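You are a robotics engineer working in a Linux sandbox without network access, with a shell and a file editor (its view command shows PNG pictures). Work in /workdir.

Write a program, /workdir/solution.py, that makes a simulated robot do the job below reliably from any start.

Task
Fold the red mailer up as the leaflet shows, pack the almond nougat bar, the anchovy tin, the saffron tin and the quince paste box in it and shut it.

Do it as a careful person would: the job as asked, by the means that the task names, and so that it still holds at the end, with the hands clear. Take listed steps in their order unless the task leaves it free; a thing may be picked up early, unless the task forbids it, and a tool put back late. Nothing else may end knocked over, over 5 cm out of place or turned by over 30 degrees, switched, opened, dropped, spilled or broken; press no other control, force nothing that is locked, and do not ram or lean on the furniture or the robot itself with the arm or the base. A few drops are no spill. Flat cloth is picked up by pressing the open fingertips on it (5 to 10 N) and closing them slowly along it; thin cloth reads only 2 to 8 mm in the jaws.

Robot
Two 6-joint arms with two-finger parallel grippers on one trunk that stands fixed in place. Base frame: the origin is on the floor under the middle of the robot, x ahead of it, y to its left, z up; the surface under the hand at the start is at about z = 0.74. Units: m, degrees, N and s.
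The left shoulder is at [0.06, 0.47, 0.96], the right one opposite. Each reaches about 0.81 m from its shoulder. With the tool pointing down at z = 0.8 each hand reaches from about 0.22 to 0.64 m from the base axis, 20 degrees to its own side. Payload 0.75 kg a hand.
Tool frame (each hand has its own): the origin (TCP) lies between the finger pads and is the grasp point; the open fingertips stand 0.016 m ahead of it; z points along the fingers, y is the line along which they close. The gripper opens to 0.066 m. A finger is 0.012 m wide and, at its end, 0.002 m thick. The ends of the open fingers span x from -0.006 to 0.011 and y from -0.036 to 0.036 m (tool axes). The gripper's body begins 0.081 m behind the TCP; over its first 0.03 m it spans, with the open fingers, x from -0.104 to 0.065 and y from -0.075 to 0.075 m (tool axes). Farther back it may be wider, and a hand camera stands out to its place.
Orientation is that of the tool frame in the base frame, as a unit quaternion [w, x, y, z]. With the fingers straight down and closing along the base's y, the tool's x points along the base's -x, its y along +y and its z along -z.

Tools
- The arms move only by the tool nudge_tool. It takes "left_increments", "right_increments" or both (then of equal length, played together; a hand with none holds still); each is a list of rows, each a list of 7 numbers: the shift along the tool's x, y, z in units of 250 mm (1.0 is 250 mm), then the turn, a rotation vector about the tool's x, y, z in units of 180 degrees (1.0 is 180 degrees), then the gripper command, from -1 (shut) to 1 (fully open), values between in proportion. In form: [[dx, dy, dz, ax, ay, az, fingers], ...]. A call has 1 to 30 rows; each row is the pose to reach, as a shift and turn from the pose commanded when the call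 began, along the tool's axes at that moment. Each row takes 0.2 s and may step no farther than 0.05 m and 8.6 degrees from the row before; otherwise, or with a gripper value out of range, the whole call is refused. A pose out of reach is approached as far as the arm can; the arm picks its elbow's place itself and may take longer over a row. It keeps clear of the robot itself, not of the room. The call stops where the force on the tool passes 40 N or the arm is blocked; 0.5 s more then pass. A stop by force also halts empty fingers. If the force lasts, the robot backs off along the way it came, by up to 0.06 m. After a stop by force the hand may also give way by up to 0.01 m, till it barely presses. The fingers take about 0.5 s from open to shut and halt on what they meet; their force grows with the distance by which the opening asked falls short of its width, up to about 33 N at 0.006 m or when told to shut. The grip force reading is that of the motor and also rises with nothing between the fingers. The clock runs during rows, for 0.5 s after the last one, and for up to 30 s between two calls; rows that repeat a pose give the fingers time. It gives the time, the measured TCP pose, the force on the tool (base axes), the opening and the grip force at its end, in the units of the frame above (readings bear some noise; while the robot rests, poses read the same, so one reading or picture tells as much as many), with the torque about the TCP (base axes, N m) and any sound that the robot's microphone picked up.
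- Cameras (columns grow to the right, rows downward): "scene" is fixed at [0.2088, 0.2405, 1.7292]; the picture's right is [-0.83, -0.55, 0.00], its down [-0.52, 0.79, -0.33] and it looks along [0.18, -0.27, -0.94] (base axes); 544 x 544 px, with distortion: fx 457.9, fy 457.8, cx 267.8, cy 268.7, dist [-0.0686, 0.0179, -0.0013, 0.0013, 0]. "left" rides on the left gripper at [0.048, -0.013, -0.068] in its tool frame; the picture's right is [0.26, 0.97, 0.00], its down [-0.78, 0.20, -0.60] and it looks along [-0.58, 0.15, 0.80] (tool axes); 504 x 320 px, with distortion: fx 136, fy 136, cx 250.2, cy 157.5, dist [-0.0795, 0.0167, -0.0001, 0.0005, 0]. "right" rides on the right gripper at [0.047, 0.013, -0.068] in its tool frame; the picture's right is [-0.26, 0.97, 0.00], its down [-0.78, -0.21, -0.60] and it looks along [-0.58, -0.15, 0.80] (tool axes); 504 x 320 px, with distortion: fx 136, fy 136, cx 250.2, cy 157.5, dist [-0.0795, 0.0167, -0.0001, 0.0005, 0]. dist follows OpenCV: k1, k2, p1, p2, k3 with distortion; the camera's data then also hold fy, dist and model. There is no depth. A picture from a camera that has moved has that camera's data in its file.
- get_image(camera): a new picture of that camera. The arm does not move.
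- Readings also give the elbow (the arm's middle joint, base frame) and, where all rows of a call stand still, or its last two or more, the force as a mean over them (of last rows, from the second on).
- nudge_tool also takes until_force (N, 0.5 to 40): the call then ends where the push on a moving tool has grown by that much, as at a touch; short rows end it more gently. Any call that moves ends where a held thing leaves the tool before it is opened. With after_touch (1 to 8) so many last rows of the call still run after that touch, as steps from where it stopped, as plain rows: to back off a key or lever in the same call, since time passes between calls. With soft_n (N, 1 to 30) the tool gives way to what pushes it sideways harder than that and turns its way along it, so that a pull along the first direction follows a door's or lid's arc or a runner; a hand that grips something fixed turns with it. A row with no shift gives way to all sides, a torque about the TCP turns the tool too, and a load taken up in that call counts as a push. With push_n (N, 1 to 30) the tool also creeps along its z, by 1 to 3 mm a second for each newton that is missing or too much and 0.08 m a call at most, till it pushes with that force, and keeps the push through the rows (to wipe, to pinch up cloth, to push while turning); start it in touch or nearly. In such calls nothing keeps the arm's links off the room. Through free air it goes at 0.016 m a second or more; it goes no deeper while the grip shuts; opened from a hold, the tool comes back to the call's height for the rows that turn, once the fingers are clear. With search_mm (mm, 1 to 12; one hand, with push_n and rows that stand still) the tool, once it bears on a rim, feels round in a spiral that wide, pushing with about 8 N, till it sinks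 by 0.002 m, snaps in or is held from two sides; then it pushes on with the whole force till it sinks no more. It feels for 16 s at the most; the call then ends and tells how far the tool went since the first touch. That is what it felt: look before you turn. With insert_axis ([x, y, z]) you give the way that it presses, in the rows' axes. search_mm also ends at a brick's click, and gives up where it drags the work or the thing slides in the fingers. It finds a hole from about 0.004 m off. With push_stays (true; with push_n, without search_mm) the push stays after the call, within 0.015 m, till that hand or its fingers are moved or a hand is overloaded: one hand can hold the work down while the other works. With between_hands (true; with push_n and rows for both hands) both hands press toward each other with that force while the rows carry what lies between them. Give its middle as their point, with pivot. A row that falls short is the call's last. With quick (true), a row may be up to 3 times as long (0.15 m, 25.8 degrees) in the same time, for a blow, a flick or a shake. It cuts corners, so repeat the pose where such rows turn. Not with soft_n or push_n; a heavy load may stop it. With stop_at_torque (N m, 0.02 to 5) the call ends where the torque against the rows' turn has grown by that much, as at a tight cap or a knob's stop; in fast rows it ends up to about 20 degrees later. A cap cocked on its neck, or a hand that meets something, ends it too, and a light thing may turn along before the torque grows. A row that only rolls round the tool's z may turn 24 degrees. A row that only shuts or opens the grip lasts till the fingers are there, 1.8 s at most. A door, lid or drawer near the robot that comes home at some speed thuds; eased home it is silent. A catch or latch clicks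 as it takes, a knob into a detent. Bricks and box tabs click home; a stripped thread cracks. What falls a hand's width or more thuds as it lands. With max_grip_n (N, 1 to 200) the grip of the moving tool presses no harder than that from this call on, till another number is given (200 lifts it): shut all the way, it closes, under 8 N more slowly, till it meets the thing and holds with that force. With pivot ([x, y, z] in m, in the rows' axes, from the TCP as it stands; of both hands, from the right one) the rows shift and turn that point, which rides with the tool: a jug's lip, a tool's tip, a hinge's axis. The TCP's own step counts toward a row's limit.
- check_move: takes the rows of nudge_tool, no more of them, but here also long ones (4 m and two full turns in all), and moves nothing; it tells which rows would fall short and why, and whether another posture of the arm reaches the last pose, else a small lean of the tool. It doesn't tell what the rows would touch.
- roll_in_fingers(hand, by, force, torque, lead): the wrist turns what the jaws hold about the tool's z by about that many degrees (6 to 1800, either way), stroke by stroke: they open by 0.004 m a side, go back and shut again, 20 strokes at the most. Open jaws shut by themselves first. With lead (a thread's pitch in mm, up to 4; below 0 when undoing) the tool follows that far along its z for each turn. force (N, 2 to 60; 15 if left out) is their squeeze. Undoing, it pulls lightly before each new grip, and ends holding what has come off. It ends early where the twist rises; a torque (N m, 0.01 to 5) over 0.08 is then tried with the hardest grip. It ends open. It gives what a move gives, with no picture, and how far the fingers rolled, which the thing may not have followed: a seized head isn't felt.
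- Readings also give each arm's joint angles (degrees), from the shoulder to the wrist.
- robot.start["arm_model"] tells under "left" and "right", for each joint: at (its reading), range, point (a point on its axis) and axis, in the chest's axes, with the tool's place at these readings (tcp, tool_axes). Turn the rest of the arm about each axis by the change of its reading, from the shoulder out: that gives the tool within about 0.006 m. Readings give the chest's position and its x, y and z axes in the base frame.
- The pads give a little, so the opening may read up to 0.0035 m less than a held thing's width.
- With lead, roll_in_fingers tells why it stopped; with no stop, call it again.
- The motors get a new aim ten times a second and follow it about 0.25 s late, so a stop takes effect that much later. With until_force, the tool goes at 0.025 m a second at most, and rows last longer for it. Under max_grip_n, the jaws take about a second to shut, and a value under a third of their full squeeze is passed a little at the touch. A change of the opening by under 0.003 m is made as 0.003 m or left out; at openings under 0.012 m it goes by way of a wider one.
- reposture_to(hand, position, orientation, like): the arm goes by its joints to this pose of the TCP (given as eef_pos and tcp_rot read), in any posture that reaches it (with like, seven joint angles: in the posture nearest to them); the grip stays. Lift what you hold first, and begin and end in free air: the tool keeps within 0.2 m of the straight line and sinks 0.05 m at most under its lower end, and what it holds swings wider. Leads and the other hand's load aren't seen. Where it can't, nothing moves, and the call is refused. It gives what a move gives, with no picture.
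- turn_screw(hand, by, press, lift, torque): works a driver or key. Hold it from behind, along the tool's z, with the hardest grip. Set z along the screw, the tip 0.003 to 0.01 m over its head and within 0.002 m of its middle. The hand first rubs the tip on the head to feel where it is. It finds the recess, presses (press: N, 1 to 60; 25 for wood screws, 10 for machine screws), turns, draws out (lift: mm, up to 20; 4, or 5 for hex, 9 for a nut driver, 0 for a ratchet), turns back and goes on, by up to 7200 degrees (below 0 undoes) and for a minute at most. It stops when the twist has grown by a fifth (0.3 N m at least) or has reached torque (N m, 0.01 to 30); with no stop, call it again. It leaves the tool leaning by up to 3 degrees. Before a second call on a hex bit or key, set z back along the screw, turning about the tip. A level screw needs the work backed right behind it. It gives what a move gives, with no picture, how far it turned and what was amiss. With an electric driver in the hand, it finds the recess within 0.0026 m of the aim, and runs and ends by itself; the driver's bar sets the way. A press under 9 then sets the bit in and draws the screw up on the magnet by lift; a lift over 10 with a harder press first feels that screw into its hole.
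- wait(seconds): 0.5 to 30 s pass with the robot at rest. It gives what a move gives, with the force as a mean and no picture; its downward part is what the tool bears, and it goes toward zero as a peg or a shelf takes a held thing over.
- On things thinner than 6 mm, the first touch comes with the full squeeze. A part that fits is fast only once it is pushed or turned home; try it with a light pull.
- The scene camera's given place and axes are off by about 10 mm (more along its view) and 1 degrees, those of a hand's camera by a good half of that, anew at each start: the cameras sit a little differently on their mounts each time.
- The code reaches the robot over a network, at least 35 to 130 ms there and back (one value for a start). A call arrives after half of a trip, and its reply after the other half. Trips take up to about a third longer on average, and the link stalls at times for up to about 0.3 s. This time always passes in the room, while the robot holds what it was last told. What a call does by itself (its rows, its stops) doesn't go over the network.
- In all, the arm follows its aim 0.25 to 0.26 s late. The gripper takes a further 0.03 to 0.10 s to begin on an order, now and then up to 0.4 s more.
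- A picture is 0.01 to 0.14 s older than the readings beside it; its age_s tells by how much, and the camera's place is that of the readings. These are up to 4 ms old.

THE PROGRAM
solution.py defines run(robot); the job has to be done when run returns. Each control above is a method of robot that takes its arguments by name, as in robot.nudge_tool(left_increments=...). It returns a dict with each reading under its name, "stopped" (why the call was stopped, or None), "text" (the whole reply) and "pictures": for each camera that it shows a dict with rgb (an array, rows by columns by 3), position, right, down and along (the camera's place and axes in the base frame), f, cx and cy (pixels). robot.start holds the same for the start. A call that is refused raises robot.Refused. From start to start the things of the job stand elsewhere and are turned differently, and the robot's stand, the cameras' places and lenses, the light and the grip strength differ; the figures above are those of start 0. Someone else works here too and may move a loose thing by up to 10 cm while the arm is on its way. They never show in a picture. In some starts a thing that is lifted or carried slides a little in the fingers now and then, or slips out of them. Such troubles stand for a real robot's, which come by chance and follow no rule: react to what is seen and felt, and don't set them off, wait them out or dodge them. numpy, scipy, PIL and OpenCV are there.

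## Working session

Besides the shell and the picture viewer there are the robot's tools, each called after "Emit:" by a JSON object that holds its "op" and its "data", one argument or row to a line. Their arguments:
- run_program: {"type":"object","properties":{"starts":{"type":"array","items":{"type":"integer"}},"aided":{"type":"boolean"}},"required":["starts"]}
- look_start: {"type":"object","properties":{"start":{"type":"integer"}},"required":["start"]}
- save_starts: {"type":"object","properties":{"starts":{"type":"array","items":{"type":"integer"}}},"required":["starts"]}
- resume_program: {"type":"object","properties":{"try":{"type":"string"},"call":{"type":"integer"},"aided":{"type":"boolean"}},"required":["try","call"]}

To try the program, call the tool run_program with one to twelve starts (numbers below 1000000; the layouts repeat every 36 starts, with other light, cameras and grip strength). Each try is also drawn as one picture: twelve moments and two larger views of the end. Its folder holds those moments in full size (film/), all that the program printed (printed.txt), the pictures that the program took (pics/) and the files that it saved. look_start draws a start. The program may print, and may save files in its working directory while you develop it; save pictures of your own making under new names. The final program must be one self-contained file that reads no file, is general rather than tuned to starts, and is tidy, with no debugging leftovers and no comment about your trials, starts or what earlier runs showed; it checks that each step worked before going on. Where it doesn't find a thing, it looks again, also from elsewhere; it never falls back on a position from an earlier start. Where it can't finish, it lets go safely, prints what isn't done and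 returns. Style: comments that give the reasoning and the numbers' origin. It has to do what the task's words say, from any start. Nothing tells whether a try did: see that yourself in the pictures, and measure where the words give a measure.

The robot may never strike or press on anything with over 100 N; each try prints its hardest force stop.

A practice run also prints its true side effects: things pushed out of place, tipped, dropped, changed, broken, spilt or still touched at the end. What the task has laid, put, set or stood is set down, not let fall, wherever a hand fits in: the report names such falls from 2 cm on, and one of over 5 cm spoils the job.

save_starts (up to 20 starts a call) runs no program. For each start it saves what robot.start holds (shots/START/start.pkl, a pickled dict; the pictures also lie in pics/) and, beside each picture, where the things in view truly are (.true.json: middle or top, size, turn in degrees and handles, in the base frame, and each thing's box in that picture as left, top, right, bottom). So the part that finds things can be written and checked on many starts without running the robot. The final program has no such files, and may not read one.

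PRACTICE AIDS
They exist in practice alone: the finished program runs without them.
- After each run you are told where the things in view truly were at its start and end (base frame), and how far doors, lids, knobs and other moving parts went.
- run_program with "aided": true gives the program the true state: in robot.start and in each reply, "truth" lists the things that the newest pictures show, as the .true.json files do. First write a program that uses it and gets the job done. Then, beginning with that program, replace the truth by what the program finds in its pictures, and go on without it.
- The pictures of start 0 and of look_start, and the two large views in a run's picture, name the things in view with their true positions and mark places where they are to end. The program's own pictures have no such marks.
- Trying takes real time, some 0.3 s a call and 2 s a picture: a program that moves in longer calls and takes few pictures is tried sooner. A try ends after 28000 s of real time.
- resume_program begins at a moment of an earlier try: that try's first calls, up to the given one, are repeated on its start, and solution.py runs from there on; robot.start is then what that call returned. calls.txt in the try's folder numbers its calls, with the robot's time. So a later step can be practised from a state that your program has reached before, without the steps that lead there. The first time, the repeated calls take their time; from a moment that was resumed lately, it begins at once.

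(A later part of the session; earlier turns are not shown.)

```bash
cd /workdir && cat p/70_fold.py
```

```text
# ---------------------------------------------------------------- folding
# The board's creases keep about 0.6 of a bend beyond 12 degrees, so a panel that is to stay
# square has to be bent nearly double.

OPEN = 0.066
SIDES = {"left": 1, "right": -1}
WALLS = {"back": 1, "front": -1}
RIM_HEIGHT = 60.6   # mm: top of a finished side wall


def pad(side, opening=OPEN):
    """The end of one finger's pad, in tool axes."""
    return TIP + Y * side * opening / 2


def jaws(opening):
    """The gripper command for an opening (m)."""
    return float(np.clip(2 * opening / OPEN - 1, -1, 1))


class Folder(Watcher):
    """The single moves that fold the mailer. Each ends with a look at what it has done."""

    def __init__(self, robot):
        super().__init__(robot)
        self.holding = None     # the place at which the right hand presses the mailer down
        self.locked = set()     # the sides whose tabs are home

    def at(self, place, R, point, fingers=None):
        """Way point that puts the tool's `point` at `place` (mm), with both place and R in mailer axes."""
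        R = self.mailer.axes @ R
        return self.mailer.point(*place) - R @ point, R, fingers

    def felt(self, arm, point):
        """Where the tool's `point` is, in mailer axes (mm)."""
        p, R = self.where(arm)
        return self.mailer.axes.T @ (p + R @ point - self.mailer.point(0, 0, 0)) / MM

    def check_clamp(self, panel):
        """Jaws shut on the board read 1.8 mm, empty ones 0."""
        if not 0.0007 < self.reply["left_grip_width"] < 0.005:
            raise Failed(f"the {panel} isn't between the fingers")

    def survey(self, folds=None, moved=0.005, otherwise=()):
        """Look at the mailer from the left, without turning the wrist over; again if it is found elsewhere."""
        arm, flipped = self.left, self.left.aim[4] < 0
        for again in range(3):
            before = self.mailer.place.copy()
            middle = self.mailer.point(0, 0, 0).clip(vec(0.36, -0.1, 0), vec(0.44, 0.3, 1)) + Z * 0.03 * again
            if flipped:
                p, R = middle + vec(-0.02, 0.23, 0.15), tool_frame(vec(0.1, -1.2, -1), -X)
            else:
                p, R = middle + vec(-0.03, 0.18, 0.16), tool_frame(vec(0.1, -0.5, -1), X)
            self.travel({arm: (p, R, 1)}, flipped)
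            self.look([arm, None], folds, moved, otherwise, anywhere=True)
            if self.agreement > 0.5 and np.linalg.norm((self.mailer.place - before)[:2]) < 0.03:
                return
            self.let_up()
            moved = 0.015
        if self.agreement < 0.4:
            raise Failed("the mailer wasn't found")

    def press(self, arm, p, R, force):
        """Bring the fingertips down on what lies at this pose, and press with this force."""
        self.go({arm: [(p + Z * 0.012, R, None)]}, hold=0)
        self.go({arm: [(p + Z * 0.001, R, None), (*arm.pressing(p, R, force * Z / 2), None), (*arm.pressing(p, R, force), None)]},
                step=0.004)

    def hold_down(self):
        """Press the right fingertips on the flap or rim next to them, so that the mailer can't slide or turn."""
        if self.holding is not None and np.abs((self.mailer.place - self.holding) / vec(0.012, 0.012, 6)).max() < 1:
            return
        self.let_up()
        arm, side = self.right, "right" if cosd(self.mailer.place[2]) > 0 else "left"
        s = SIDES[side]
        out = self.mailer.axes @ Y * s
        if side in self.locked:
            # The hand keeps away from the lid, and its wide side is turned outward to leave room for
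            # the other hand. The rim is right over the floor's edge, so the push is a little inward.
            spot, roll, least, opening, force = vec(-26, s * 96, RIM_HEIGHT), -1, 25, 0.042, -14 * Z - 3 * out
        else:
            spot, roll, least, opening, force = vec(0, s * 185, CARD / MM), 1, 5, OPEN, -14 * Z
        for tilt in range(least, 56, 5):
            pose = lambda: self.at(spot, tool_frame(-Y * s * sind(tilt) - Z * cosd(tilt), X * s * roll), TIP + X * 0.003 * roll)[:2]
            if all(arm.within_reach(pose()[0] + Z * height, pose()[1]) for height in (-0.015, 0.05)):
                break
        p, R = pose()
        self.travel({arm: (p + Z * 0.08 + out * 0.03, R, jaws(opening))})
        self.go({arm: [(p + Z * 0.035 + out * 0.01, R, None)]}, hold=0)
        self.look([arm, None], moved=0.003)
        self.holding = self.mailer.place.copy()
        self.press(arm, *pose(), force)

    def let_up(self):
        if self.holding is not None:
            arm, self.holding = self.right, None
            p, R = self.where(arm)
            self.go({arm: [(p + Z * 0.008, R, None)]}, step=0.006, hold=0)
            self.go({arm: [(p + Z * 0.07 - R[:, 2] * 0.06, R, None)]}, hold=0)
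            self.park(arm)

    def drag(self, *places):
        """Slide the mailer through these places: by its front wall, or, while that lies flat,
        with the open fingertips pressed on its floor."""
        arm, wall, turn = self.left, self.mailer.folds["front"] > 60, places[-1][2] - self.mailer.place[2]
        self.let_up()

        def pose(place, roll):
            mailer = Mailer(*place)
            R = mailer.axes @ tool_frame(-Z + X * 0.03 * wall, X * roll)
            return mailer.point(*((-60, 0, 36) if wall else (0, 0, CARD / MM))) - R @ TIP, R

        # Of the two ways to hold the hand, take the one that keeps the wrist's roll in its range.
        roll = min((1, -1), key=lambda roll: 9 if (q := arm.posture(*pose(self.mailer.place, roll))) is None
                   else abs(q[5] + np.radians(turn) / 2))
        over = lambda: self.mailer.point(-62 if wall else -22, 0, 146)
        self.travel({arm: (over() + vec(0, 0.24, 0.04), pose(self.mailer.place, roll)[1], 0.2 if wall else 1)})
        self.go({arm: [(over(), None, None)]})
        self.look([arm])
        p, R = pose(self.mailer.place, roll)
        path = []
        for start, end in zip((self.mailer.place, *places), places):
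            count = 4 + int(max(np.linalg.norm((end - start)[:2]) / 0.012, abs(end[2] - start[2]) / 4.5))
            path += [pose(start + (end - start) * part, roll) for part in np.sin(np.linspace(0, np.pi / 2, count)) ** 2]
        self.go({arm: [(p + Z * 0.05, R, None)]}, hold=0)
        if wall:
            self.go({arm: [(p, R, None), (p, R, -0.3), (p, R, -0.7), (p, R, -1)]}, hold=2)
            self.check_clamp("front wall")
            self.go({arm: [(*step, None) for step in path]}, hold=2)
        else:
            self.press(arm, p, R, -Z * 8)
            self.go({arm: [(*arm.pressing(*step, -Z * 8), None) for step in path]}, hold=2)
        self.mailer.place = places[-1].copy()
        p, R = self.where(arm)
        self.go({arm: [(p, R, -0.7), (p, R, -0.3)] if wall else [(p + Z * 0.008, R, None)]}, step=0.006, hold=1)
        self.go({arm: [(p + Z * 0.05, R, None), (over(), R, None), (over() + vec(0, 0.2, 0.03), R, None)]}, hold=0)
        self.survey(moved=0.015)

    def peel(self, edge, inward, radius, force=5):
        """Lift a flat flap by 60 degrees: push a fingertip against its cut edge, and carry that up by friction."""
        arm, R, point = self.left, tool_frame(inward * sind(18) - Z * cosd(18), -inward), pad(1)
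        at = lambda ahead, z: self.at(edge + inward * ahead + Z * z, R, point, 1)
        height = lambda: self.felt(arm, point)[2]
        self.travel({arm: at(-50, 140)})
        self.go({arm: [at(-15, 50)]})
        self.look([arm])
        # The edge is only 2.6 mm high, so the table is felt for first, and then met again lightly:
        # a fingertip that presses on it sticks.
        self.go({arm: [at(-5, 14)]}, hold=0)
        self.go({arm: [at(-4, 6), at(-4, -0.8)]}, step=0.005)
        table = height()
        self.go({arm: [at(-4, 10)]}, hold=0)
        self.go({arm: [at(-4, table + 2.5)]}, step=0.004)
        low = 2 * table + 2.9 - height()
        self.go({arm: [at(-4, low)]}, step=0.002)
        # Pushing with the waist joint alone leaves the height as it is.
        way = unit(np.cross(Z, at(0, 0)[0] - arm.shoulder))
        way *= np.sign(way @ self.mailer.axes @ inward)
        pushing = lambda ahead, z, push: (*arm.pressing(*at(ahead, z)[:2], push, point), 1)
        for _ in range(3):
            self.go({arm: [pushing(-4, low, way * (force + 1))]}, step=0.003)
            if (self.felt(arm, point) - edge) @ inward > -1.2:
                break
            low += 0.4
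        self.go({arm: [pushing(radius * (1 - cosd(a)), table + radius * sind(a), force * (way * cosd(a) - Z * sind(a) / 2))
                       for a in range(4, 61, 4)]}, step=0.003, hold=0)
        return R

    def lift_ear(self, wall):
        """Bend a flat wall's left ear up, so that the fingers can get under it."""
        arm, ear, x = self.left, f"left {wall} ear", WALLS[wall] * 80
        R = self.peel(vec(x, 149.7, 0), -Y, 55)
        self.go({arm: [self.at(vec(x, 158, 60), R, pad(1)), self.at(vec(x, 165, 75), R, pad(1))]}, step=0.015)
        self.mailer.folds[ear] = 25
        self.look([arm], {ear: 15}, otherwise=[{ear: 2}])

    def fold_wall(self, wall, place):
        """Clamp a wall's raised left ear and turn the wall over, while the table bears the floor.

        Once the wall stands, the mailer is carried along to `place`."""
        arm, ear, k = self.left, f"left {wall} ear", WALLS[wall]
        start, grip = self.mailer.place.copy(), tool_frame(-Y * cosd(20) - X * k * sind(20), -Z * k)
        first = self.mailer.folds[wall] if self.mailer.folds[wall] > 10 else 0

        def holding(angle, fingers=-1.0, carried=1.0):
            # The ear's own crease is bent so that the gripper's body stays off the table.
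            bend = np.interp(angle, (0, 30, 60, 90, 120, 135, 152), (52, 48, 30, 5, -3, -18, -30))
            mailer = self.mailer.copy(**{wall: angle, ear: bend})
            mailer.place = start + (place - start) * carried
            p, R = mailer.on_panel(ear, (k * 92, 112, -1.3 * (fingers > -1)), grip)
            return p - R @ pad(k, OPEN * (1 + fingers) / 2) + Z * 0.003 * sind(angle) ** 2, R, fingers

        p, R, _ = holding(first, 0.3, 0)
        out = self.mailer.axes @ Y
        under = 0.005 * (out * 0.0 + R[:, 1] * k if first else -Z)
        self.go({arm: [(arm.pose(arm.aim)[0] + out * 0.05 + Z * (0.1 if arm.pose(arm.aim)[0][2] < TABLE + 0.12 else 0), None, None)]}, hold=0)
        self.travel({arm: (p + out * 0.09 + Z * 0.13, holding(max(first, 15), 0.3, 0)[1], 0.3)}, flipped=True)
        self.go({arm: [(p + out * 0.055 + under, R, None)]}, hold=0)
        self.go({arm: [(p + out * 0.02 + under, R, None), (p, R, None)]}, step=0.012, hold=0)
        self.go({arm: [holding(first, fingers, 0) for fingers in (0, -0.3, -0.6, -0.9, -1)]}, hold=2)
        self.check_clamp(ear)
        self.let_up()
        angles = np.linspace(first, 120, 13)[1:]
        self.go({arm: [holding(a, carried=np.clip((i - 3) / 5, 0, 1)) for i, a in enumerate(angles)]}, hold=0)
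        self.mailer.place = place.copy()
        self.go({arm: [holding(135), holding(152)]})
        self.reply = self.robot.wait(seconds=25)    # a crease that is held goes on setting
        self.go({arm: [holding(a) for a in (135, 120, 100, 90)]}, hold=0)
        p, R, _ = holding(85)
        self.go({arm: [(p, R, -0.8), (p, R, -0.4), (p - R[:, 2] * 0.05 + Z * 0.02, R, None)]}, step=0.015, hold=0)
        self.mailer.folds.update({wall: 83, ear: 3})
        self.survey({wall: 8, ear: 10, f"right {wall} ear": 8}, 0.015, [{wall: angle, ear: 20} for angle in (60, 35, 5)])

    def crease(self, panel):
        """Fold an ear or a wing from the side: sweep it round with one fingertip, then pinch it to its wall.

        The fingertip starts low and far from the crease, or it would push the wall over instead."""
        arm, (wall, (_, y), (_, s), _) = self.left, PANELS[panel]
        k = WALLS.get(wall, 1)
        # Where on the blank the fingertips are (mm) and how far the hand dips, at the sweep's start
        # and end: as low as the table and the other panels leave room for.
        heights, dips, radius = {"back": ((87, 98), (27, 20), 42), "front": ((81, 87), (32, 28), 42),
                                 "lid": ((152, 160), (15, 15), 34)}[wall]
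        # A wall is left a little beyond upright; the lid stays as it is.
        rest, give = (87, 1) if wall in WALLS else (self.mailer.folds[wall], 0)
        finger = -s * k     # with the gripper's wide side up, this one is nearer to the box's middle

        def at(out, inside, opening, force=np.zeros(3), lean=0.0):
            height, dip = (np.interp(-out, (-20, 10), ends) for ends in (heights, dips))
            grip = tool_frame(-Y * s * cosd(dip) - X * k * sind(dip), -Z * s * k)
            p, R = self.mailer.copy(**{wall: rest + give * lean}).on_panel(wall, (k * height, y + s * out, inside), grip)
            point = pad(finger, opening * MM)
            return *arm.pressing(p - R @ point, R, R @ grip.T @ force, point), jaws(opening * MM)

        def around(angle, gap, force=0.0, lean=0.0):
            r = np.interp(angle, (80, 140), (radius, 24))
            out, inside = r * cosd(angle) + 2 * sind(angle), r * sind(angle) - 2 * cosd(angle)
            return at(out, inside, max(inside, radius * (angle < 91)) + gap, force * vec(0, -s * sind(angle), max(0, cosd(angle))), lean)

        # The finger's back is a wedge of 25 degrees, so it has to start that much behind the panel.
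        behind = min(self.mailer.folds[panel] - 35, 30)
        outside = at(75, radius * sind(behind) - 3, 20)
        p, R, _ = outside
        self.travel({arm: (p + Z * 0.06 - R[:, 2] * 0.03, R, jaws(0.02))}, flipped=True)
        self.go({arm: [outside, at(radius + 4, radius * sind(behind) - 3, 20)]}, step=0.02, hold=0)
        self.go({arm: [around(a, 12, 2.5 * np.clip(a / 60, 0, 1)) for a in np.linspace(behind + 10, 90, 9)]}, hold=0)
        # From here on the other finger backs the wall.
        self.go({arm: [around(a, 4, 3) for a in (100, 110, 120, 130, 140)] + [around(150, -4, lean=6)]}, hold=2)
        self.reply = self.robot.wait(seconds=2)
        # It stays there while the jaws open, so that the wall is left as upright as its crease allows.
        self.go({arm: [around(a, 0, lean=8) for a in (140, 125, 110, 95)]}, step=0.015)
        self.go({arm: [at(0, radius, radius + 10), at(25, radius, radius + 10), at(75, radius, radius + 10)]}, step=0.015)
        self.mailer.folds[panel] = 90
        self.survey({panel: 12, wall: 5 if give else 8}, otherwise=[{panel: angle} for angle in (62, 35, 5)])

    def on_flap(self, side, x, outer, curl, depth, R, point, fingers):
        """Way point with the tool's `point` on the back of the inner wall, `depth` mm in from its edge.

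        `curl` is the sum of the two creases along the rim."""
        rim = np.interp(curl, (0, 130, 160, 175, 180), (0, 97, 92, 68, 68))
        mailer = self.mailer.copy(**{side + " outer": outer, side + " rim": rim, side + " inner": curl - rim})
        p = mailer.on_panel(side + " inner", (x, SIDES[side] * (218.7 - depth), -1.3), R)[0]
        return p - self.mailer.axes @ R @ point, self.mailer.axes @ R, fingers

    @staticmethod
    def flap(side, *values):
        """Values for the three creases of a side flap."""
        return {f"{side} {name}": value for name, value in zip(("outer", "rim", "inner"), values)}

    def lift_flap(self, side):
        """Bend the end of a flat side flap up, so that a finger can get under it."""
        arm, s = self.left, SIDES[side]
        R = self.peel(vec(-31, s * 222.8, 0), -Y * s, 64)
        self.go({arm: [self.at(vec(-31, s * 203, 66), R, pad(1)), self.at(vec(-31, s * 235, 75), R, pad(1))]}, step=0.015)
        self.mailer.folds.update(self.flap(side, 2, 18, 5))
        self.look([arm], self.flap(side, 6, 12, 6), otherwise=[self.flap(side, 0, 1, 0)])

    def raise_flap(self, side):
        """Slide one finger's pad under the flap like a ramp, and stand the outer wall up."""
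        arm, s = self.left, SIDES[side]
        R = tool_frame(-Y * s * sind(50) - Z * cosd(50), Y * s)
        low = lambda y, z: self.at(vec(-20, s * y, z), R, pad(1), 1)
        # The fingertip works its way out toward the edge: the other way, friction would jam the flap.
        on = lambda outer: self.on_flap(side, -20, outer, 36 + outer / 10, 42 - outer / 7, R, pad(1), 1)
        self.travel({arm: low(250, 75)})
        self.go({arm: [low(240, 30), low(232, 7)]}, step=0.02, hold=0)
        self.go({arm: [low(185, 7), *map(on, range(0, 91, 10))]}, step=0.012, hold=8)
        self.go({arm: [on(75), on(60), on(45), low(195, 70), low(215, 120)]}, step=0.02, hold=0)
        self.mailer.folds.update(self.flap(side, 47, 20, 5))
        self.survey(self.flap(side, 10, 8, 6), otherwise=[self.flap(side, 2, 25, 12), self.flap(side, 25, 30, 10)])

    def roll_flap(self, side):
        """Push the standing flap over the ears with one fingertip, then pinch its tabs home."""
        arm, s, folds = self.left, SIDES[side], self.mailer.folds
        R = tool_frame(-Z, -Y)

        def at(outer, curl, opening=66, depth=5):
            turned = about(Z, np.interp(outer, (60, 88), (12 * (s > 0), 0))) @ R
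            return self.on_flap(side, -16, outer, curl, depth, turned, pad(s, opening * MM), jaws(opening * MM))

        outer, curl = folds[side + " outer"], folds[side + " rim"] + folds[side + " inner"]
        p, turned, _ = at(outer, curl, depth=15)
        out = self.mailer.axes @ Y * s
        self.travel({arm: (p + out * 0.035 + Z * 0.06, turned, 1)})
        self.go({arm: [(p + out * 0.025, turned, 1)]}, hold=0)
        self.heard = ""
        self.go({arm: [at(outer + 8, curl + 15, depth=15), at(62, 75, depth=12), at(75, 88, depth=8), at(86, 102),
                       at(90, 115), at(90, 130, 64)]}, step=0.012, hold=0)
        self.go({arm: [at(90, 140, 52), at(90, 150, 40), at(90, 158, 31), at(90, 168, 20), at(90, 180, 0)]}, step=0.008, hold=5)
        # The tabs now ride on the floor. Squeezed, the wall can't sink, so the grip is eased
        # while the fingers stroke it down.
        p, turned = self.where(arm)
        for _ in range(4):
            self.go({arm: [(p, turned, jaws(0.0088))]}, hold=9)
            self.go({arm: [(p - Z * 0.005, turned, None)]}, step=0.002, hold=3)
            if "click" in self.heard:
                break
            self.go({arm: [(p - Z * 0.005, turned, jaws(0.0125))]}, hold=3)
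            self.go({arm: [(p, turned, None)]}, step=0.003)
        self.go({arm: [(p, turned, -0.5), (p, turned, -0.2), (p + Z * 0.07, turned, None), (p + Z * 0.12 + out * 0.05, turned, None)]},
                step=0.02)
        # A flap whose tabs aren't home springs back to about half of each bend.
        home, sprung = self.flap(side, 90, 80, 99.5), self.flap(side, 50, 45, 60)
        folds.update(home if "click" in self.heard else sprung)
        self.survey(self.flap(side, 8, 10, 10), otherwise=[home, sprung, self.flap(side, 50, 30, 20)])
        folds = self.mailer.folds
        if folds[side + " outer"] > 78 and folds[side + " rim"] + folds[side + " inner"] > 150:
            home.update({name: 90 for wall in WALLS for name in (wall, f"{side} {wall} ear")})
            folds.update(home)
            self.fixed.update(home)
            self.locked.add(side)

    def open_lid(self):
        """Clamp the tuck flap from its side and bend it in, while the lid is laid back out of the hands' way."""
        arm = self.left
        angles = lambda: vec(self.mailer.folds["lid"], self.mailer.folds["tuck"])

        def at(lid, tuck, fingers=-1.0, radius=22, y=20):
            p, R = self.mailer.copy(lid=lid, tuck=tuck).on_panel("tuck", (231.6 + radius, y, 0), tool_frame(-X, -Z))
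            return p - R @ TIP, R, fingers

        self.travel({arm: at(*angles(), 0.3, 40, 220)})
        self.go({arm: [at(*angles(), 0.3, 40, 130)]})
        self.look([arm], {"lid": 6, "tuck": 6})
        start = angles()
        self.go({arm: [at(*start, 0.3, 30, 90)] + [at(*start, fingers) for fingers in (0.3, -0.1, -0.4, -0.7, -1)]}, step=0.02, hold=2)
        self.check_clamp("tuck flap")
        self.go({arm: [at(*start + (vec(-90, 138) - start) * part) for part in np.linspace(0.1, 1, 10)]}, step=0.015)
        self.reply = self.robot.wait(seconds=8)
        self.go({arm: [at(-75, 120), at(-60, 100), at(-47, 82), at(-47, 82, -0.6), at(-47, 82, -0.2), at(-47, 82, -0.2, 70),
                       at(-47, 82, -0.2, 80, 150)]}, step=0.02, hold=0)
        self.mailer.folds.update(lid=-50, tuck=82)
        self.survey({"lid": 12, "tuck": 15}, otherwise=[{"lid": -25, "tuck": 45}, {"lid": 0, "tuck": 5}])

    def shut_lid(self):
        """Bring the lid over with the front fingertip on the tuck flap, and steer that in behind the front wall.

        Halfway the other fingertip meets the lid, so that the two pushes all but cancel; it then presses the lid home."""
        arm, lid, tuck = self.left, self.mailer.folds["lid"], self.mailer.folds["tuck"]

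        def at(panel, flat, lid, tuck, tilt, opening, force=np.zeros(3), off=0):
            # Far back the hand also leans to the left, for its reach.
            R = self.mailer.axes @ about(X, np.interp(lid, (-50, 20), (-28, 0))) @ tool_frame(X * sind(tilt) - Z * cosd(tilt), X)
            p = self.mailer.copy(lid=lid, tuck=tuck).on_panel(panel, (flat, 10, -1.3 - off), R)[0]
            point = pad(-1 if panel == "tuck" else 1, opening * MM)
            return *arm.pressing(p - R @ point, R, self.mailer.axes @ force, point), jaws(opening * MM)

        def steer(lid, tuck, pushing=1, off=0):
            # The force that the two creases call for, at about 0.35 N m a radian each.
            force = vec(np.interp(lid, (-45, 0, 40, 70), (-1.5, -0.5, 1.5, 2.5)), 0, np.interp(lid, (-45, 0), (-2, -4.5)))
            return at("tuck", 261.6, lid, tuck, np.interp(lid, (10, 42, 75), (0, -8, 25)), 44, force * pushing, off)

        def onward(*steps):
            return [steer(*step) for step in steps if step[0] > lid + 10]

        on_lid = lambda lid, tilt, opening, force, off=0: at("lid", 184, lid, 0, tilt, opening, -Z * force, off)
        if lid < 5:
            self.hold_down()
        p, R, fingers = steer(lid, tuck, 0, 12)
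        self.travel({arm: (p + Z * 0.02 + Y * 0.16, R, fingers)})
        self.go({arm: [(p + Z * 0.012 + Y * 0.05, R, None), (p, R, None)]}, step=0.025)
        self.go({arm: [steer(lid + 2, tuck + 6), steer(lid + 10, max(95, tuck + 8)), *onward((-15, 100), (0, 102), (12, 102))]}, step=0.008)
        self.let_up()   # the right wing is about to pass the holding fingers
        # The tuck flap's edge clears the front wall from 102 degrees on.
        self.go({arm: onward((28, 102), (42, 106), (50, 109), (58, 111)) + [steer(lid, 112) for lid in (63, 68, 73)]}, step=0.008)
        self.go({arm: [on_lid(74, 22, 54, 5), on_lid(76, 14, 66, 5), on_lid(83, 6, 66, 6), on_lid(90, -3, 66, 7)]}, step=0.004)
        self.go({arm: [on_lid(90, -3, 66, 14)]}, step=0.004, hold=3)
        self.go({arm: [on_lid(90, -3, 66, 0, 3), on_lid(90, -3, 66, 0, 25)]}, step=0.006, hold=0)
        self.go({arm: [on_lid(90, -3, 66, 0, 120)]}, step=0.02, hold=0)
        self.mailer.folds.update(lid=90, tuck=90)
        self.survey({"lid": 6, "tuck": 6}, 0.012, [{"lid": angle, "tuck": 85} for angle in (70, 45, 20, -5, -30)])
```

```bash
cd /workdir && cat p/80_pack.py p/90_job.py
```

```text
# ---------------------------------------------------------------- packing
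# The fingers thicken so fast that they only fit in over the middle of the box, so the items are
# stacked there: three layers of 17 mm under a lid 55 mm above the floor.

# name: its place in the stack (mm to the left of the middle, layer)
STACK = {"anchovy tin": (0, 0), "quince paste box": (33, 1), "saffron tin": (-31, 1), "almond nougat bar": (0, 2)}
GRIP = 12   # N: enough for the heaviest item, and easy on the cartons


def hand_points(opening):
    """Points over the right hand's fingers, the rail that they run on and its cameras (tool axes)."""
    def block(*ranges):
        return np.stack(np.meshgrid(*[np.linspace(a, b, 2 + int((b - a) / 7)) for a, b in ranges]), -1).reshape(-1, 3) * MM

    parts = [block((-27, 27), (-78, 78), (-100, -73)), block((25, 67), (0, 27), (-95, -64)), block((-106, -55), (-27, 27), (-135, -79))]
    for z in range(16, -70, -6):
        grown = min(1, (16 - z) / 55)
        finger = block((-2.5 - 23.5 * grown, 7.5 + 22.5 * grown), (0, 2 + 26 * grown), (z, z)) + Y * opening / 2
        parts += [finger, finger * vec(1, -1, 1)]
    return np.vstack(parts)


class Packer(Folder):
    """Finds the items and stacks them in the mailer, with the right hand."""

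    def __init__(self, robot):
        super().__init__(robot)
        self.things = {}        # the tray, and the items that are known to lie somewhere
        self.packed = set()
        self.taken_from = None  # the pose at which the carried item was gripped

    def look_over_table(self, wanted):
        """Find the tray and the unpacked items; from further places until the wanted one is among them."""
        arm = self.right
        self.let_up()
        for heading in (35, 55, 15):
            views = []
            for radius in (0.27, 0.41, 0.53):
                p = vec(*(arm.shoulder + about(Z, heading) @ X * radius)[:2], TABLE + 0.25)
                self.travel({arm: (p, self.reachable(arm, p, 0), 1)})
                views.append(self.view(arm))
            self.park(arm)
            found = []
            for name in SIZES:
                if name in self.packed:
                    continue
                thing = search_plane(name, views, vec(0.42, -0.17, TABLE), 0.3, found)
                if thing.score > (0.5 if name == "tray" else 0.62):
                    self.things[name] = self.grounded(thing)
                    found += [thing] * (name != "tray")
            if wanted in self.things:
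                return
        raise Failed(f"the {wanted} wasn't found")

    def grounded(self, thing):
        """The thing with its foot at the height of what it lies on."""
        tray = self.things.get("tray")
        if thing.foot[2] <= TRAY_FLOOR and thing.name != "tray":
            thing.foot[2] = TRAY_FLOOR if tray and tray.distance(thing.foot) < 0 else TABLE
        return thing

    def spot(self, name):
        """The item as it is to lie in the mailer."""
        y, layer = STACK[name]
        return Thing(name, self.mailer.point(-1, y, CARD / MM + 17 * layer), self.mailer.place[2] + 90)

    @staticmethod
    def over(thing, grasp, height=0.0, fingers=None):
        """Way point for a tool pose that is given in a thing's axes (y along its length), raised by `height`."""
        axes = about(Z, thing.yaw - 90)
        return thing.foot + axes @ grasp[0] + Z * height, axes @ grasp[1], fingers

    def fits(self, p, R, opening):
        return not self.mailer.touches(p + hand_points(opening) @ R.T)

    def plan_grasp(self, thing):
        """A grip across the item's width that serves both where it lies and at its spot in the box, or None.

        Of the item's two headings, `thing` is left with the one that the grip is meant for."""
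        arm, spot, opening = self.right, self.spot(thing.name), thing.size[1] + 0.006
        serves = lambda place, grasp, heights: all(arm.within_reach(*self.over(place, grasp, height)[:2]) for height in heights)
        turn = (thing.yaw - spot.yaw + 90) % 180 - 90
        for tilt, lean in sorted(((tilt, lean) for tilt in range(0, 45, 4) for lean in (0, -4, 4, -8, 8)),
                                 key=lambda pair: pair[0] + 4 * abs(pair[1])):
            # The gripper's narrow side is the lower one, and the lowest corner of a fingertip is 4 mm up.
            R = about(Y, lean) @ tool_frame(Y * sind(tilt) - Z * cosd(tilt), -X)
            grasp = Z * MM * (4 + 5 * sind(tilt) + 23 * abs(sind(lean))) - R @ TIP, R
            if not serves(spot, grasp, (0, 0.08 - 0.017 * STACK[thing.name][1])):
                continue
            for way in (turn, turn - 180 * np.sign(turn))[:1 + (abs(turn) > 60)]:
                thing.yaw = spot.yaw + way
                if serves(thing, grasp, (0, 0.08)) and self.fits(*self.over(thing, grasp)[:2], opening):
                    return grasp
        return None

    def approach(self, name, grasp, opening):
        """Come down over an item, and find it afresh on the way: it may have been moved."""
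        arm, thing = self.right, self.things.pop(name)
        self.travel({arm: self.over(thing, grasp, 0.08, jaws(opening))})
        for height, half, least in ((0.08, 0.04, 0.65), (0.03, 0.012, 0.42)):
            if height < 0.08:
                self.go({arm: [self.over(thing, grasp, 0.045), self.over(thing, grasp, height)]})
            view = self.view(arm)
            seen = search_plane(name, [view], thing.foot, half)
            turn = (seen.yaw - thing.yaw + 90) % 180 - 90
            if seen.score < least:
                raise Failed(f"the {name} isn't where it was")
            seen.yaw = thing.yaw + turn
            # Close up the fingers hide much of its outline, so there it is only checked.
            if height == 0.08:
                thing = self.grounded(refine(seen, view))
            if abs(turn) > 15 or height < 0.08 and np.linalg.norm(seen.foot - thing.foot) > 0.007:
                self.things[name] = seen
                raise Failed(f"the {name} has moved")
        return thing

    def pull_nearer(self, name):
        """Slide an item that can't be gripped where it lies, with both fingertips pressed on its top."""
        arm, thing, tray = self.right, self.things[name], self.things["tray"]
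        toward = unit(((tray.foot if tray.distance(thing.foot) < 0 else arm.shoulder) - thing.foot) * vec(1, 1, 0))
        opening, out = min(OPEN, thing.size[0] - 0.016), thing.foot - arm.shoulder
        # The fingertips stand in line with its length, and the hand tilts about that line.
        thing.yaw += 180 * (about(Z, thing.yaw)[:, 1] @ out > 0)
        for tilt in range(0, 56, 5):
            R = tool_frame(X * sind(tilt) - Z * cosd(tilt), Y)
            grasp = Z * thing.size[2] - R @ (TIP + X * 0.004 * (tilt > 0)), R
            if all(arm.within_reach(*self.over(thing, grasp, height)[:2]) for height in (-0.012, 0.08)):
                break
        thing = self.approach(name, grasp, opening)
        moved = lambda length: Thing(name, thing.foot + toward * length, thing.yaw)
        length = next((length for length in np.arange(0.02, 0.1, 0.01) if self.plan_grasp(moved(length))), 0.08) + 0.025
        self.press(arm, *self.over(thing, grasp)[:2], -Z * 5)
        self.go({arm: [(*arm.pressing(*self.over(moved(length * part), grasp)[:2], toward * 2 - Z * 5), None)
                       for part in np.linspace(0, 1, 6)]}, step=0.008)
        self.things[name] = moved(length)
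        self.go({arm: [self.over(moved(length), grasp, 0.01), self.over(moved(length), grasp, 0.08)]}, step=0.015, hold=0)

    def check_grip(self, thing):
        """The pads give by up to 3.5 mm."""
        if not -0.005 < self.reply["right_grip_width"] - thing.size[1] < 0.004:
            raise Failed(f"the {thing.name} isn't in the fingers")

    def pack(self, name):
        arm = self.right
        self.let_up()
        if name not in self.things:
            self.look_over_table(name)
        grasp = self.plan_grasp(self.things[name])
        if grasp is None:
            return self.pull_nearer(name)
        width = self.things[name].size[1]
        thing = self.approach(name, grasp, width + 0.015)
        self.go({arm: [self.over(thing, grasp)]}, step=0.007)
        self.go({arm: [(None, None, -1)]}, hold=3, max_grip_n=GRIP)
        self.check_grip(thing)
        self.carrying, self.taken_from = True, self.over(thing, grasp)
        self.carry(thing, grasp)
        self.check_grip(thing)
        spot, high = self.spot(name), 0.075 - 0.017 * STACK[name][1]
        self.go({arm: [self.over(spot, grasp, 0.012)]}, step=0.015, hold=0)
        self.go({arm: [self.over(spot, grasp, -0.0015)]}, step=0.004)
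        self.carrying = False
        self.go({arm: [(None, None, jaws(width + 0.006))]}, hold=3, max_grip_n=200)
        self.go({arm: [self.over(spot, grasp, 0.02), self.over(spot, grasp, high + 0.005)]}, step=0.012)
        seen = search_plane(name, [self.view(arm)], spot.foot, 0.04)
        self.go({arm: [self.over(self.beside(spot), grasp, high + 0.005)]}, hold=0)
        if seen.score < 0.55:
            raise Failed(f"the {name} isn't seen in the mailer")
        self.packed.add(name)

    def beside(self, spot):
        """The item at the same height as its spot, just outside the right wall."""
        return Thing(spot.name, self.mailer.point(-8, -125 - spot.size[0] / MM / 2, 0) + Z * (spot.foot[2] - TABLE), spot.yaw)

    def carry(self, thing, grasp):
        """Take the item to above its spot: as low as is free, so that it wouldn't fall far, and over the wall along the stack's line."""
        arm, name = self.right, thing.name
        level = lambda place, height: self.over(place, grasp, TABLE + height - place.foot[2])
        gate = self.beside(self.spot(name))
        between = [Thing(name, thing.foot + (gate.foot - thing.foot) * part, thing.yaw + (gate.yaw - thing.yaw) * part)
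                   for part in np.linspace(0, 1, 9)]
        low = next((height for height in (0.036, 0.06, 0.08) if height > thing.foot[2] - TABLE + 0.02
                    and all(self.fits(*level(place, height)[:2], thing.size[1] + 0.02) for place in between)
                    and not any(self.mailer.touches(place.outline()[0].reshape(-1, 3) * vec(1, 1, 0) + Z * (TABLE + height), 0.015)
                                for place in between)), 0.09)
        self.go({arm: [level(thing, low)]}, step=0.015, hold=0)
        self.go({arm: [level(gate, low), level(gate, max(low, 0.076))]}, step=0.025)
        self.check_grip(thing)
        self.look([arm, None], moved=0.003)
        self.go({arm: [level(self.beside(self.spot(name)), 0.076), level(self.spot(name), 0.076)]}, step=0.02)
        self.look([arm], moved=0.002)
        self.go({arm: [level(self.spot(name), 0.07)]}, step=0.01, hold=0)

    def put_back(self):
        """Set an item that is still in the fingers down where it came from."""
        arm, (p, R, _) = self.right, self.taken_from
        self.carrying = self.reply["right_grip_width"] > 0.02
        if self.carrying:
            at = self.where(arm)[0]
            high = max(at[2], p[2] + 0.085)
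            self.go({arm: [(vec(*at[:2], high), None, None), (vec(*p[:2], high), R, None), (p + Z * 0.012, R, None)]}, step=0.02, hold=0)
            self.go({arm: [(p, R, None)]}, step=0.004)
        self.carrying = False


# ---------------------------------------------------------------- the job

class Job(Packer):
    """Chooses the places and the order of the moves."""

    def clear_of_tray(self, least, room):
        """The y, `least` or more, that leaves this much room to the tray."""
        return max(least, self.things["tray"].outline()[0][..., 1].max() + 0.012 + room)

    def working_place(self, side):
        """Where the mailer lies with that side toward the left hand, and within its reach for all moves."""
        if side == "left":
            return vec(0.412, self.clear_of_tray(0.17, 0.235), -4)
        return vec(0.415, self.clear_of_tray(0.10, 0.14), -182)

    def packing_place(self):
        """As near to the right arm as the tray allows; the open lid has to stay clear of the hand over the tray."""
        tray = self.things["tray"]
        for y in np.arange(0.055, 0.3, 0.005):
            mailer = Mailer(0.355, y, -5)
            gap = lambda xs: min(tray.distance(mailer.point(x, -100, 0)) for x in xs)
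            if gap(range(-60, 61, 20)) > 0.02 and gap(range(60, 151, 30)) > 0.065:
                break
        return mailer.place

    def bring_to(self, place, slack=(0.016, 0.03, 6)):
        """Drag the mailer to a place, unless it is near enough."""
        for _ in range(2):
            now = self.mailer.place
            if (np.abs(place - now) < slack).all():
                return
            # It is turned round where its flat flap clears the tray and the left wrist can follow.
            pivot = vec(0.415, self.clear_of_tray(0.17, 0.235) if len(self.locked) < 2 else self.clear_of_tray(0.15, 0.14))
            turn = place[2] - now[2]
            via = [vec(*pivot, now[2] + np.sign(turn) * 10), vec(*pivot, place[2])] if abs(turn) > 60 else []
            self.drag(*via, place)

    def raise_wall(self, wall):
        y, ear = self.working_place("left")[1], f"left {wall} ear"
        # The front ear is only within the wrist's range with the mailer far out and turned to the right.
        places = {"back": vec(0.42, y, -17), "front": vec(0.41, y, -5)}
        x, now, yaw = self.mailer.place
        if wall == "front" and self.mailer.folds[wall] < 60:
            self.bring_to(places["back"], (0.016, 0.04, 5.5))
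        elif not (0.27 < x < 0.43 and now < 0.34 and abs(yaw) < 20):
            self.bring_to(vec(x.clip(0.31, 0.38), min(now, 0.3), 0), (0.01, 0.01, 5))
        self.hold_down()
        if self.mailer.folds[wall] < 10 and self.mailer.folds[ear] < 13:
            self.lift_ear(wall)
        if self.mailer.folds[wall] >= 10 or self.mailer.folds[ear] >= 13:
            self.fold_wall(wall, places[wall])

    def fold_in(self, panel):
        side = panel.split()[0]
        self.bring_to(self.packing_place(), (0.011, 0.012, 5)) if panel == "left wing" else self.bring_to(self.working_place(side))
        self.hold_down()
        self.crease(panel)

    def lock_side(self, side):
        angles = lambda: [self.mailer.folds[name] for name in self.flap(side, 0, 0, 0)]
        self.bring_to(self.working_place(side))
        self.hold_down()
        if sum(angles()) < 12:
            self.lift_flap(side)
        if sum(angles()) >= 12 and angles()[0] < 35:
            self.raise_flap(side)
        if angles()[0] >= 35:
            self.roll_flap(side)

    def at_packing_place(self, move, *arguments, hold=False):
        self.bring_to(self.packing_place(), (0.016, 0.02, 8))
        if hold:
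            self.hold_down()
        move(*arguments)

    def steps(self):
        """The steps in their order: what each is, whether it is done, and the move that does it."""
        folds, full = self.mailer.folds, len(self.packed) == len(STACK)
        for wall in WALLS:
            yield f"raising the {wall} wall", folds[wall] > 75, lambda: self.raise_wall(wall)
        for side in SIDES:
            for ear in (f"{side} {wall} ear" for wall in WALLS):
                # Once the flap stands, it covers the ears and pushes them the rest of the way.
                yield f"folding the {ear} in", folds[ear] > 78 or folds[side + " outer"] > 30, lambda: self.fold_in(ear)
            yield f"locking the {side} side", side in self.locked, lambda: self.lock_side(side)
        for wing in ("right wing", "left wing"):
            yield f"folding the {wing} in", folds[wing] > 79 or folds["tuck"] > 30, lambda: self.fold_in(wing)
        yield ("folding the tuck flap in", full or folds["lid"] < -38 and folds["tuck"] > 65,
               lambda: self.at_packing_place(self.open_lid, hold=True))
        for name in STACK:
            yield f"packing the {name}", name in self.packed, lambda: self.at_packing_place(self.pack, name)
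        yield "shutting the lid", folds["lid"] > 85, lambda: self.at_packing_place(self.shut_lid)

    def withdraw(self, arm):
        """Let go, and draw the hand back along its fingers and up."""
        p, R = self.where(arm)
        arm.aim, arm.way = arm.joints(self.reply), np.zeros(6)
        if p[2] > TABLE + 0.24:
            return
        fingers = jaws(max(self.reply[arm.name + "_grip_width"] + 0.006, 0.02))
        for back in (0.06, 0.03, 0):
            try:
                self.go({arm: [(p + Z * 0.002, R, fingers)] * 3}, max_grip_n=200)
                away = p - R[:, 2] * back + Z * 0.02
                return self.go({arm: [(away, R, None), (vec(*away[:2], max(away[2], TABLE + 0.13)), R, None)]}, step=0.015)
            except Failed:
                continue

    def recover(self):
        """After a failed move: free both hands and take stock of the mailer."""
        if self.carrying:
            self.put_back()
        self.withdraw(self.left)
        self.holding = None
        self.withdraw(self.right)
        self.park(self.right)
        loose = [name for name in self.mailer.folds if name not in self.fixed]
        self.survey(dict.fromkeys(loose, 8), 0.015)

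    def work(self):
        """Do the first undone step, over and over. Returns what is left undone."""
        self.settle_in()
        self.look_over_table("tray")
        tries, trouble = {}, False
        while step := next((step for step in self.steps() if not step[1]), None):
            what, _, move = step
            tries[what] = tries.get(what, 0) + 1
            if tries[what] > 6:
                break
            try:
                if trouble:
                    trouble = False
                    self.recover()
                else:
                    move()
            except (Failed, self.robot.Refused) as why:
                print(f"{what}: {why}")
                trouble = True
        return [what for what, done, _ in self.steps() if not done]

    def finish(self):
        """Set down what is held and take both hands away."""
        for move in (lambda: self.carrying and self.put_back(), lambda: self.withdraw(self.left), lambda: self.withdraw(self.right),
                     lambda: self.park(self.right), lambda: self.park(self.left)):
            try:
                move()
            except (Failed, self.robot.Refused) as why:
                print(f"clearing the hands: {why}")


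def run(robot):
    job = Job(robot)
    try:
        undone = job.work()
    except (Failed, robot.Refused) as why:
        undone = [f"everything, because {why}"]
    job.finish()
    print("Not done: " + "; ".join(undone) if undone else "The mailer is folded, packed and shut.")
```

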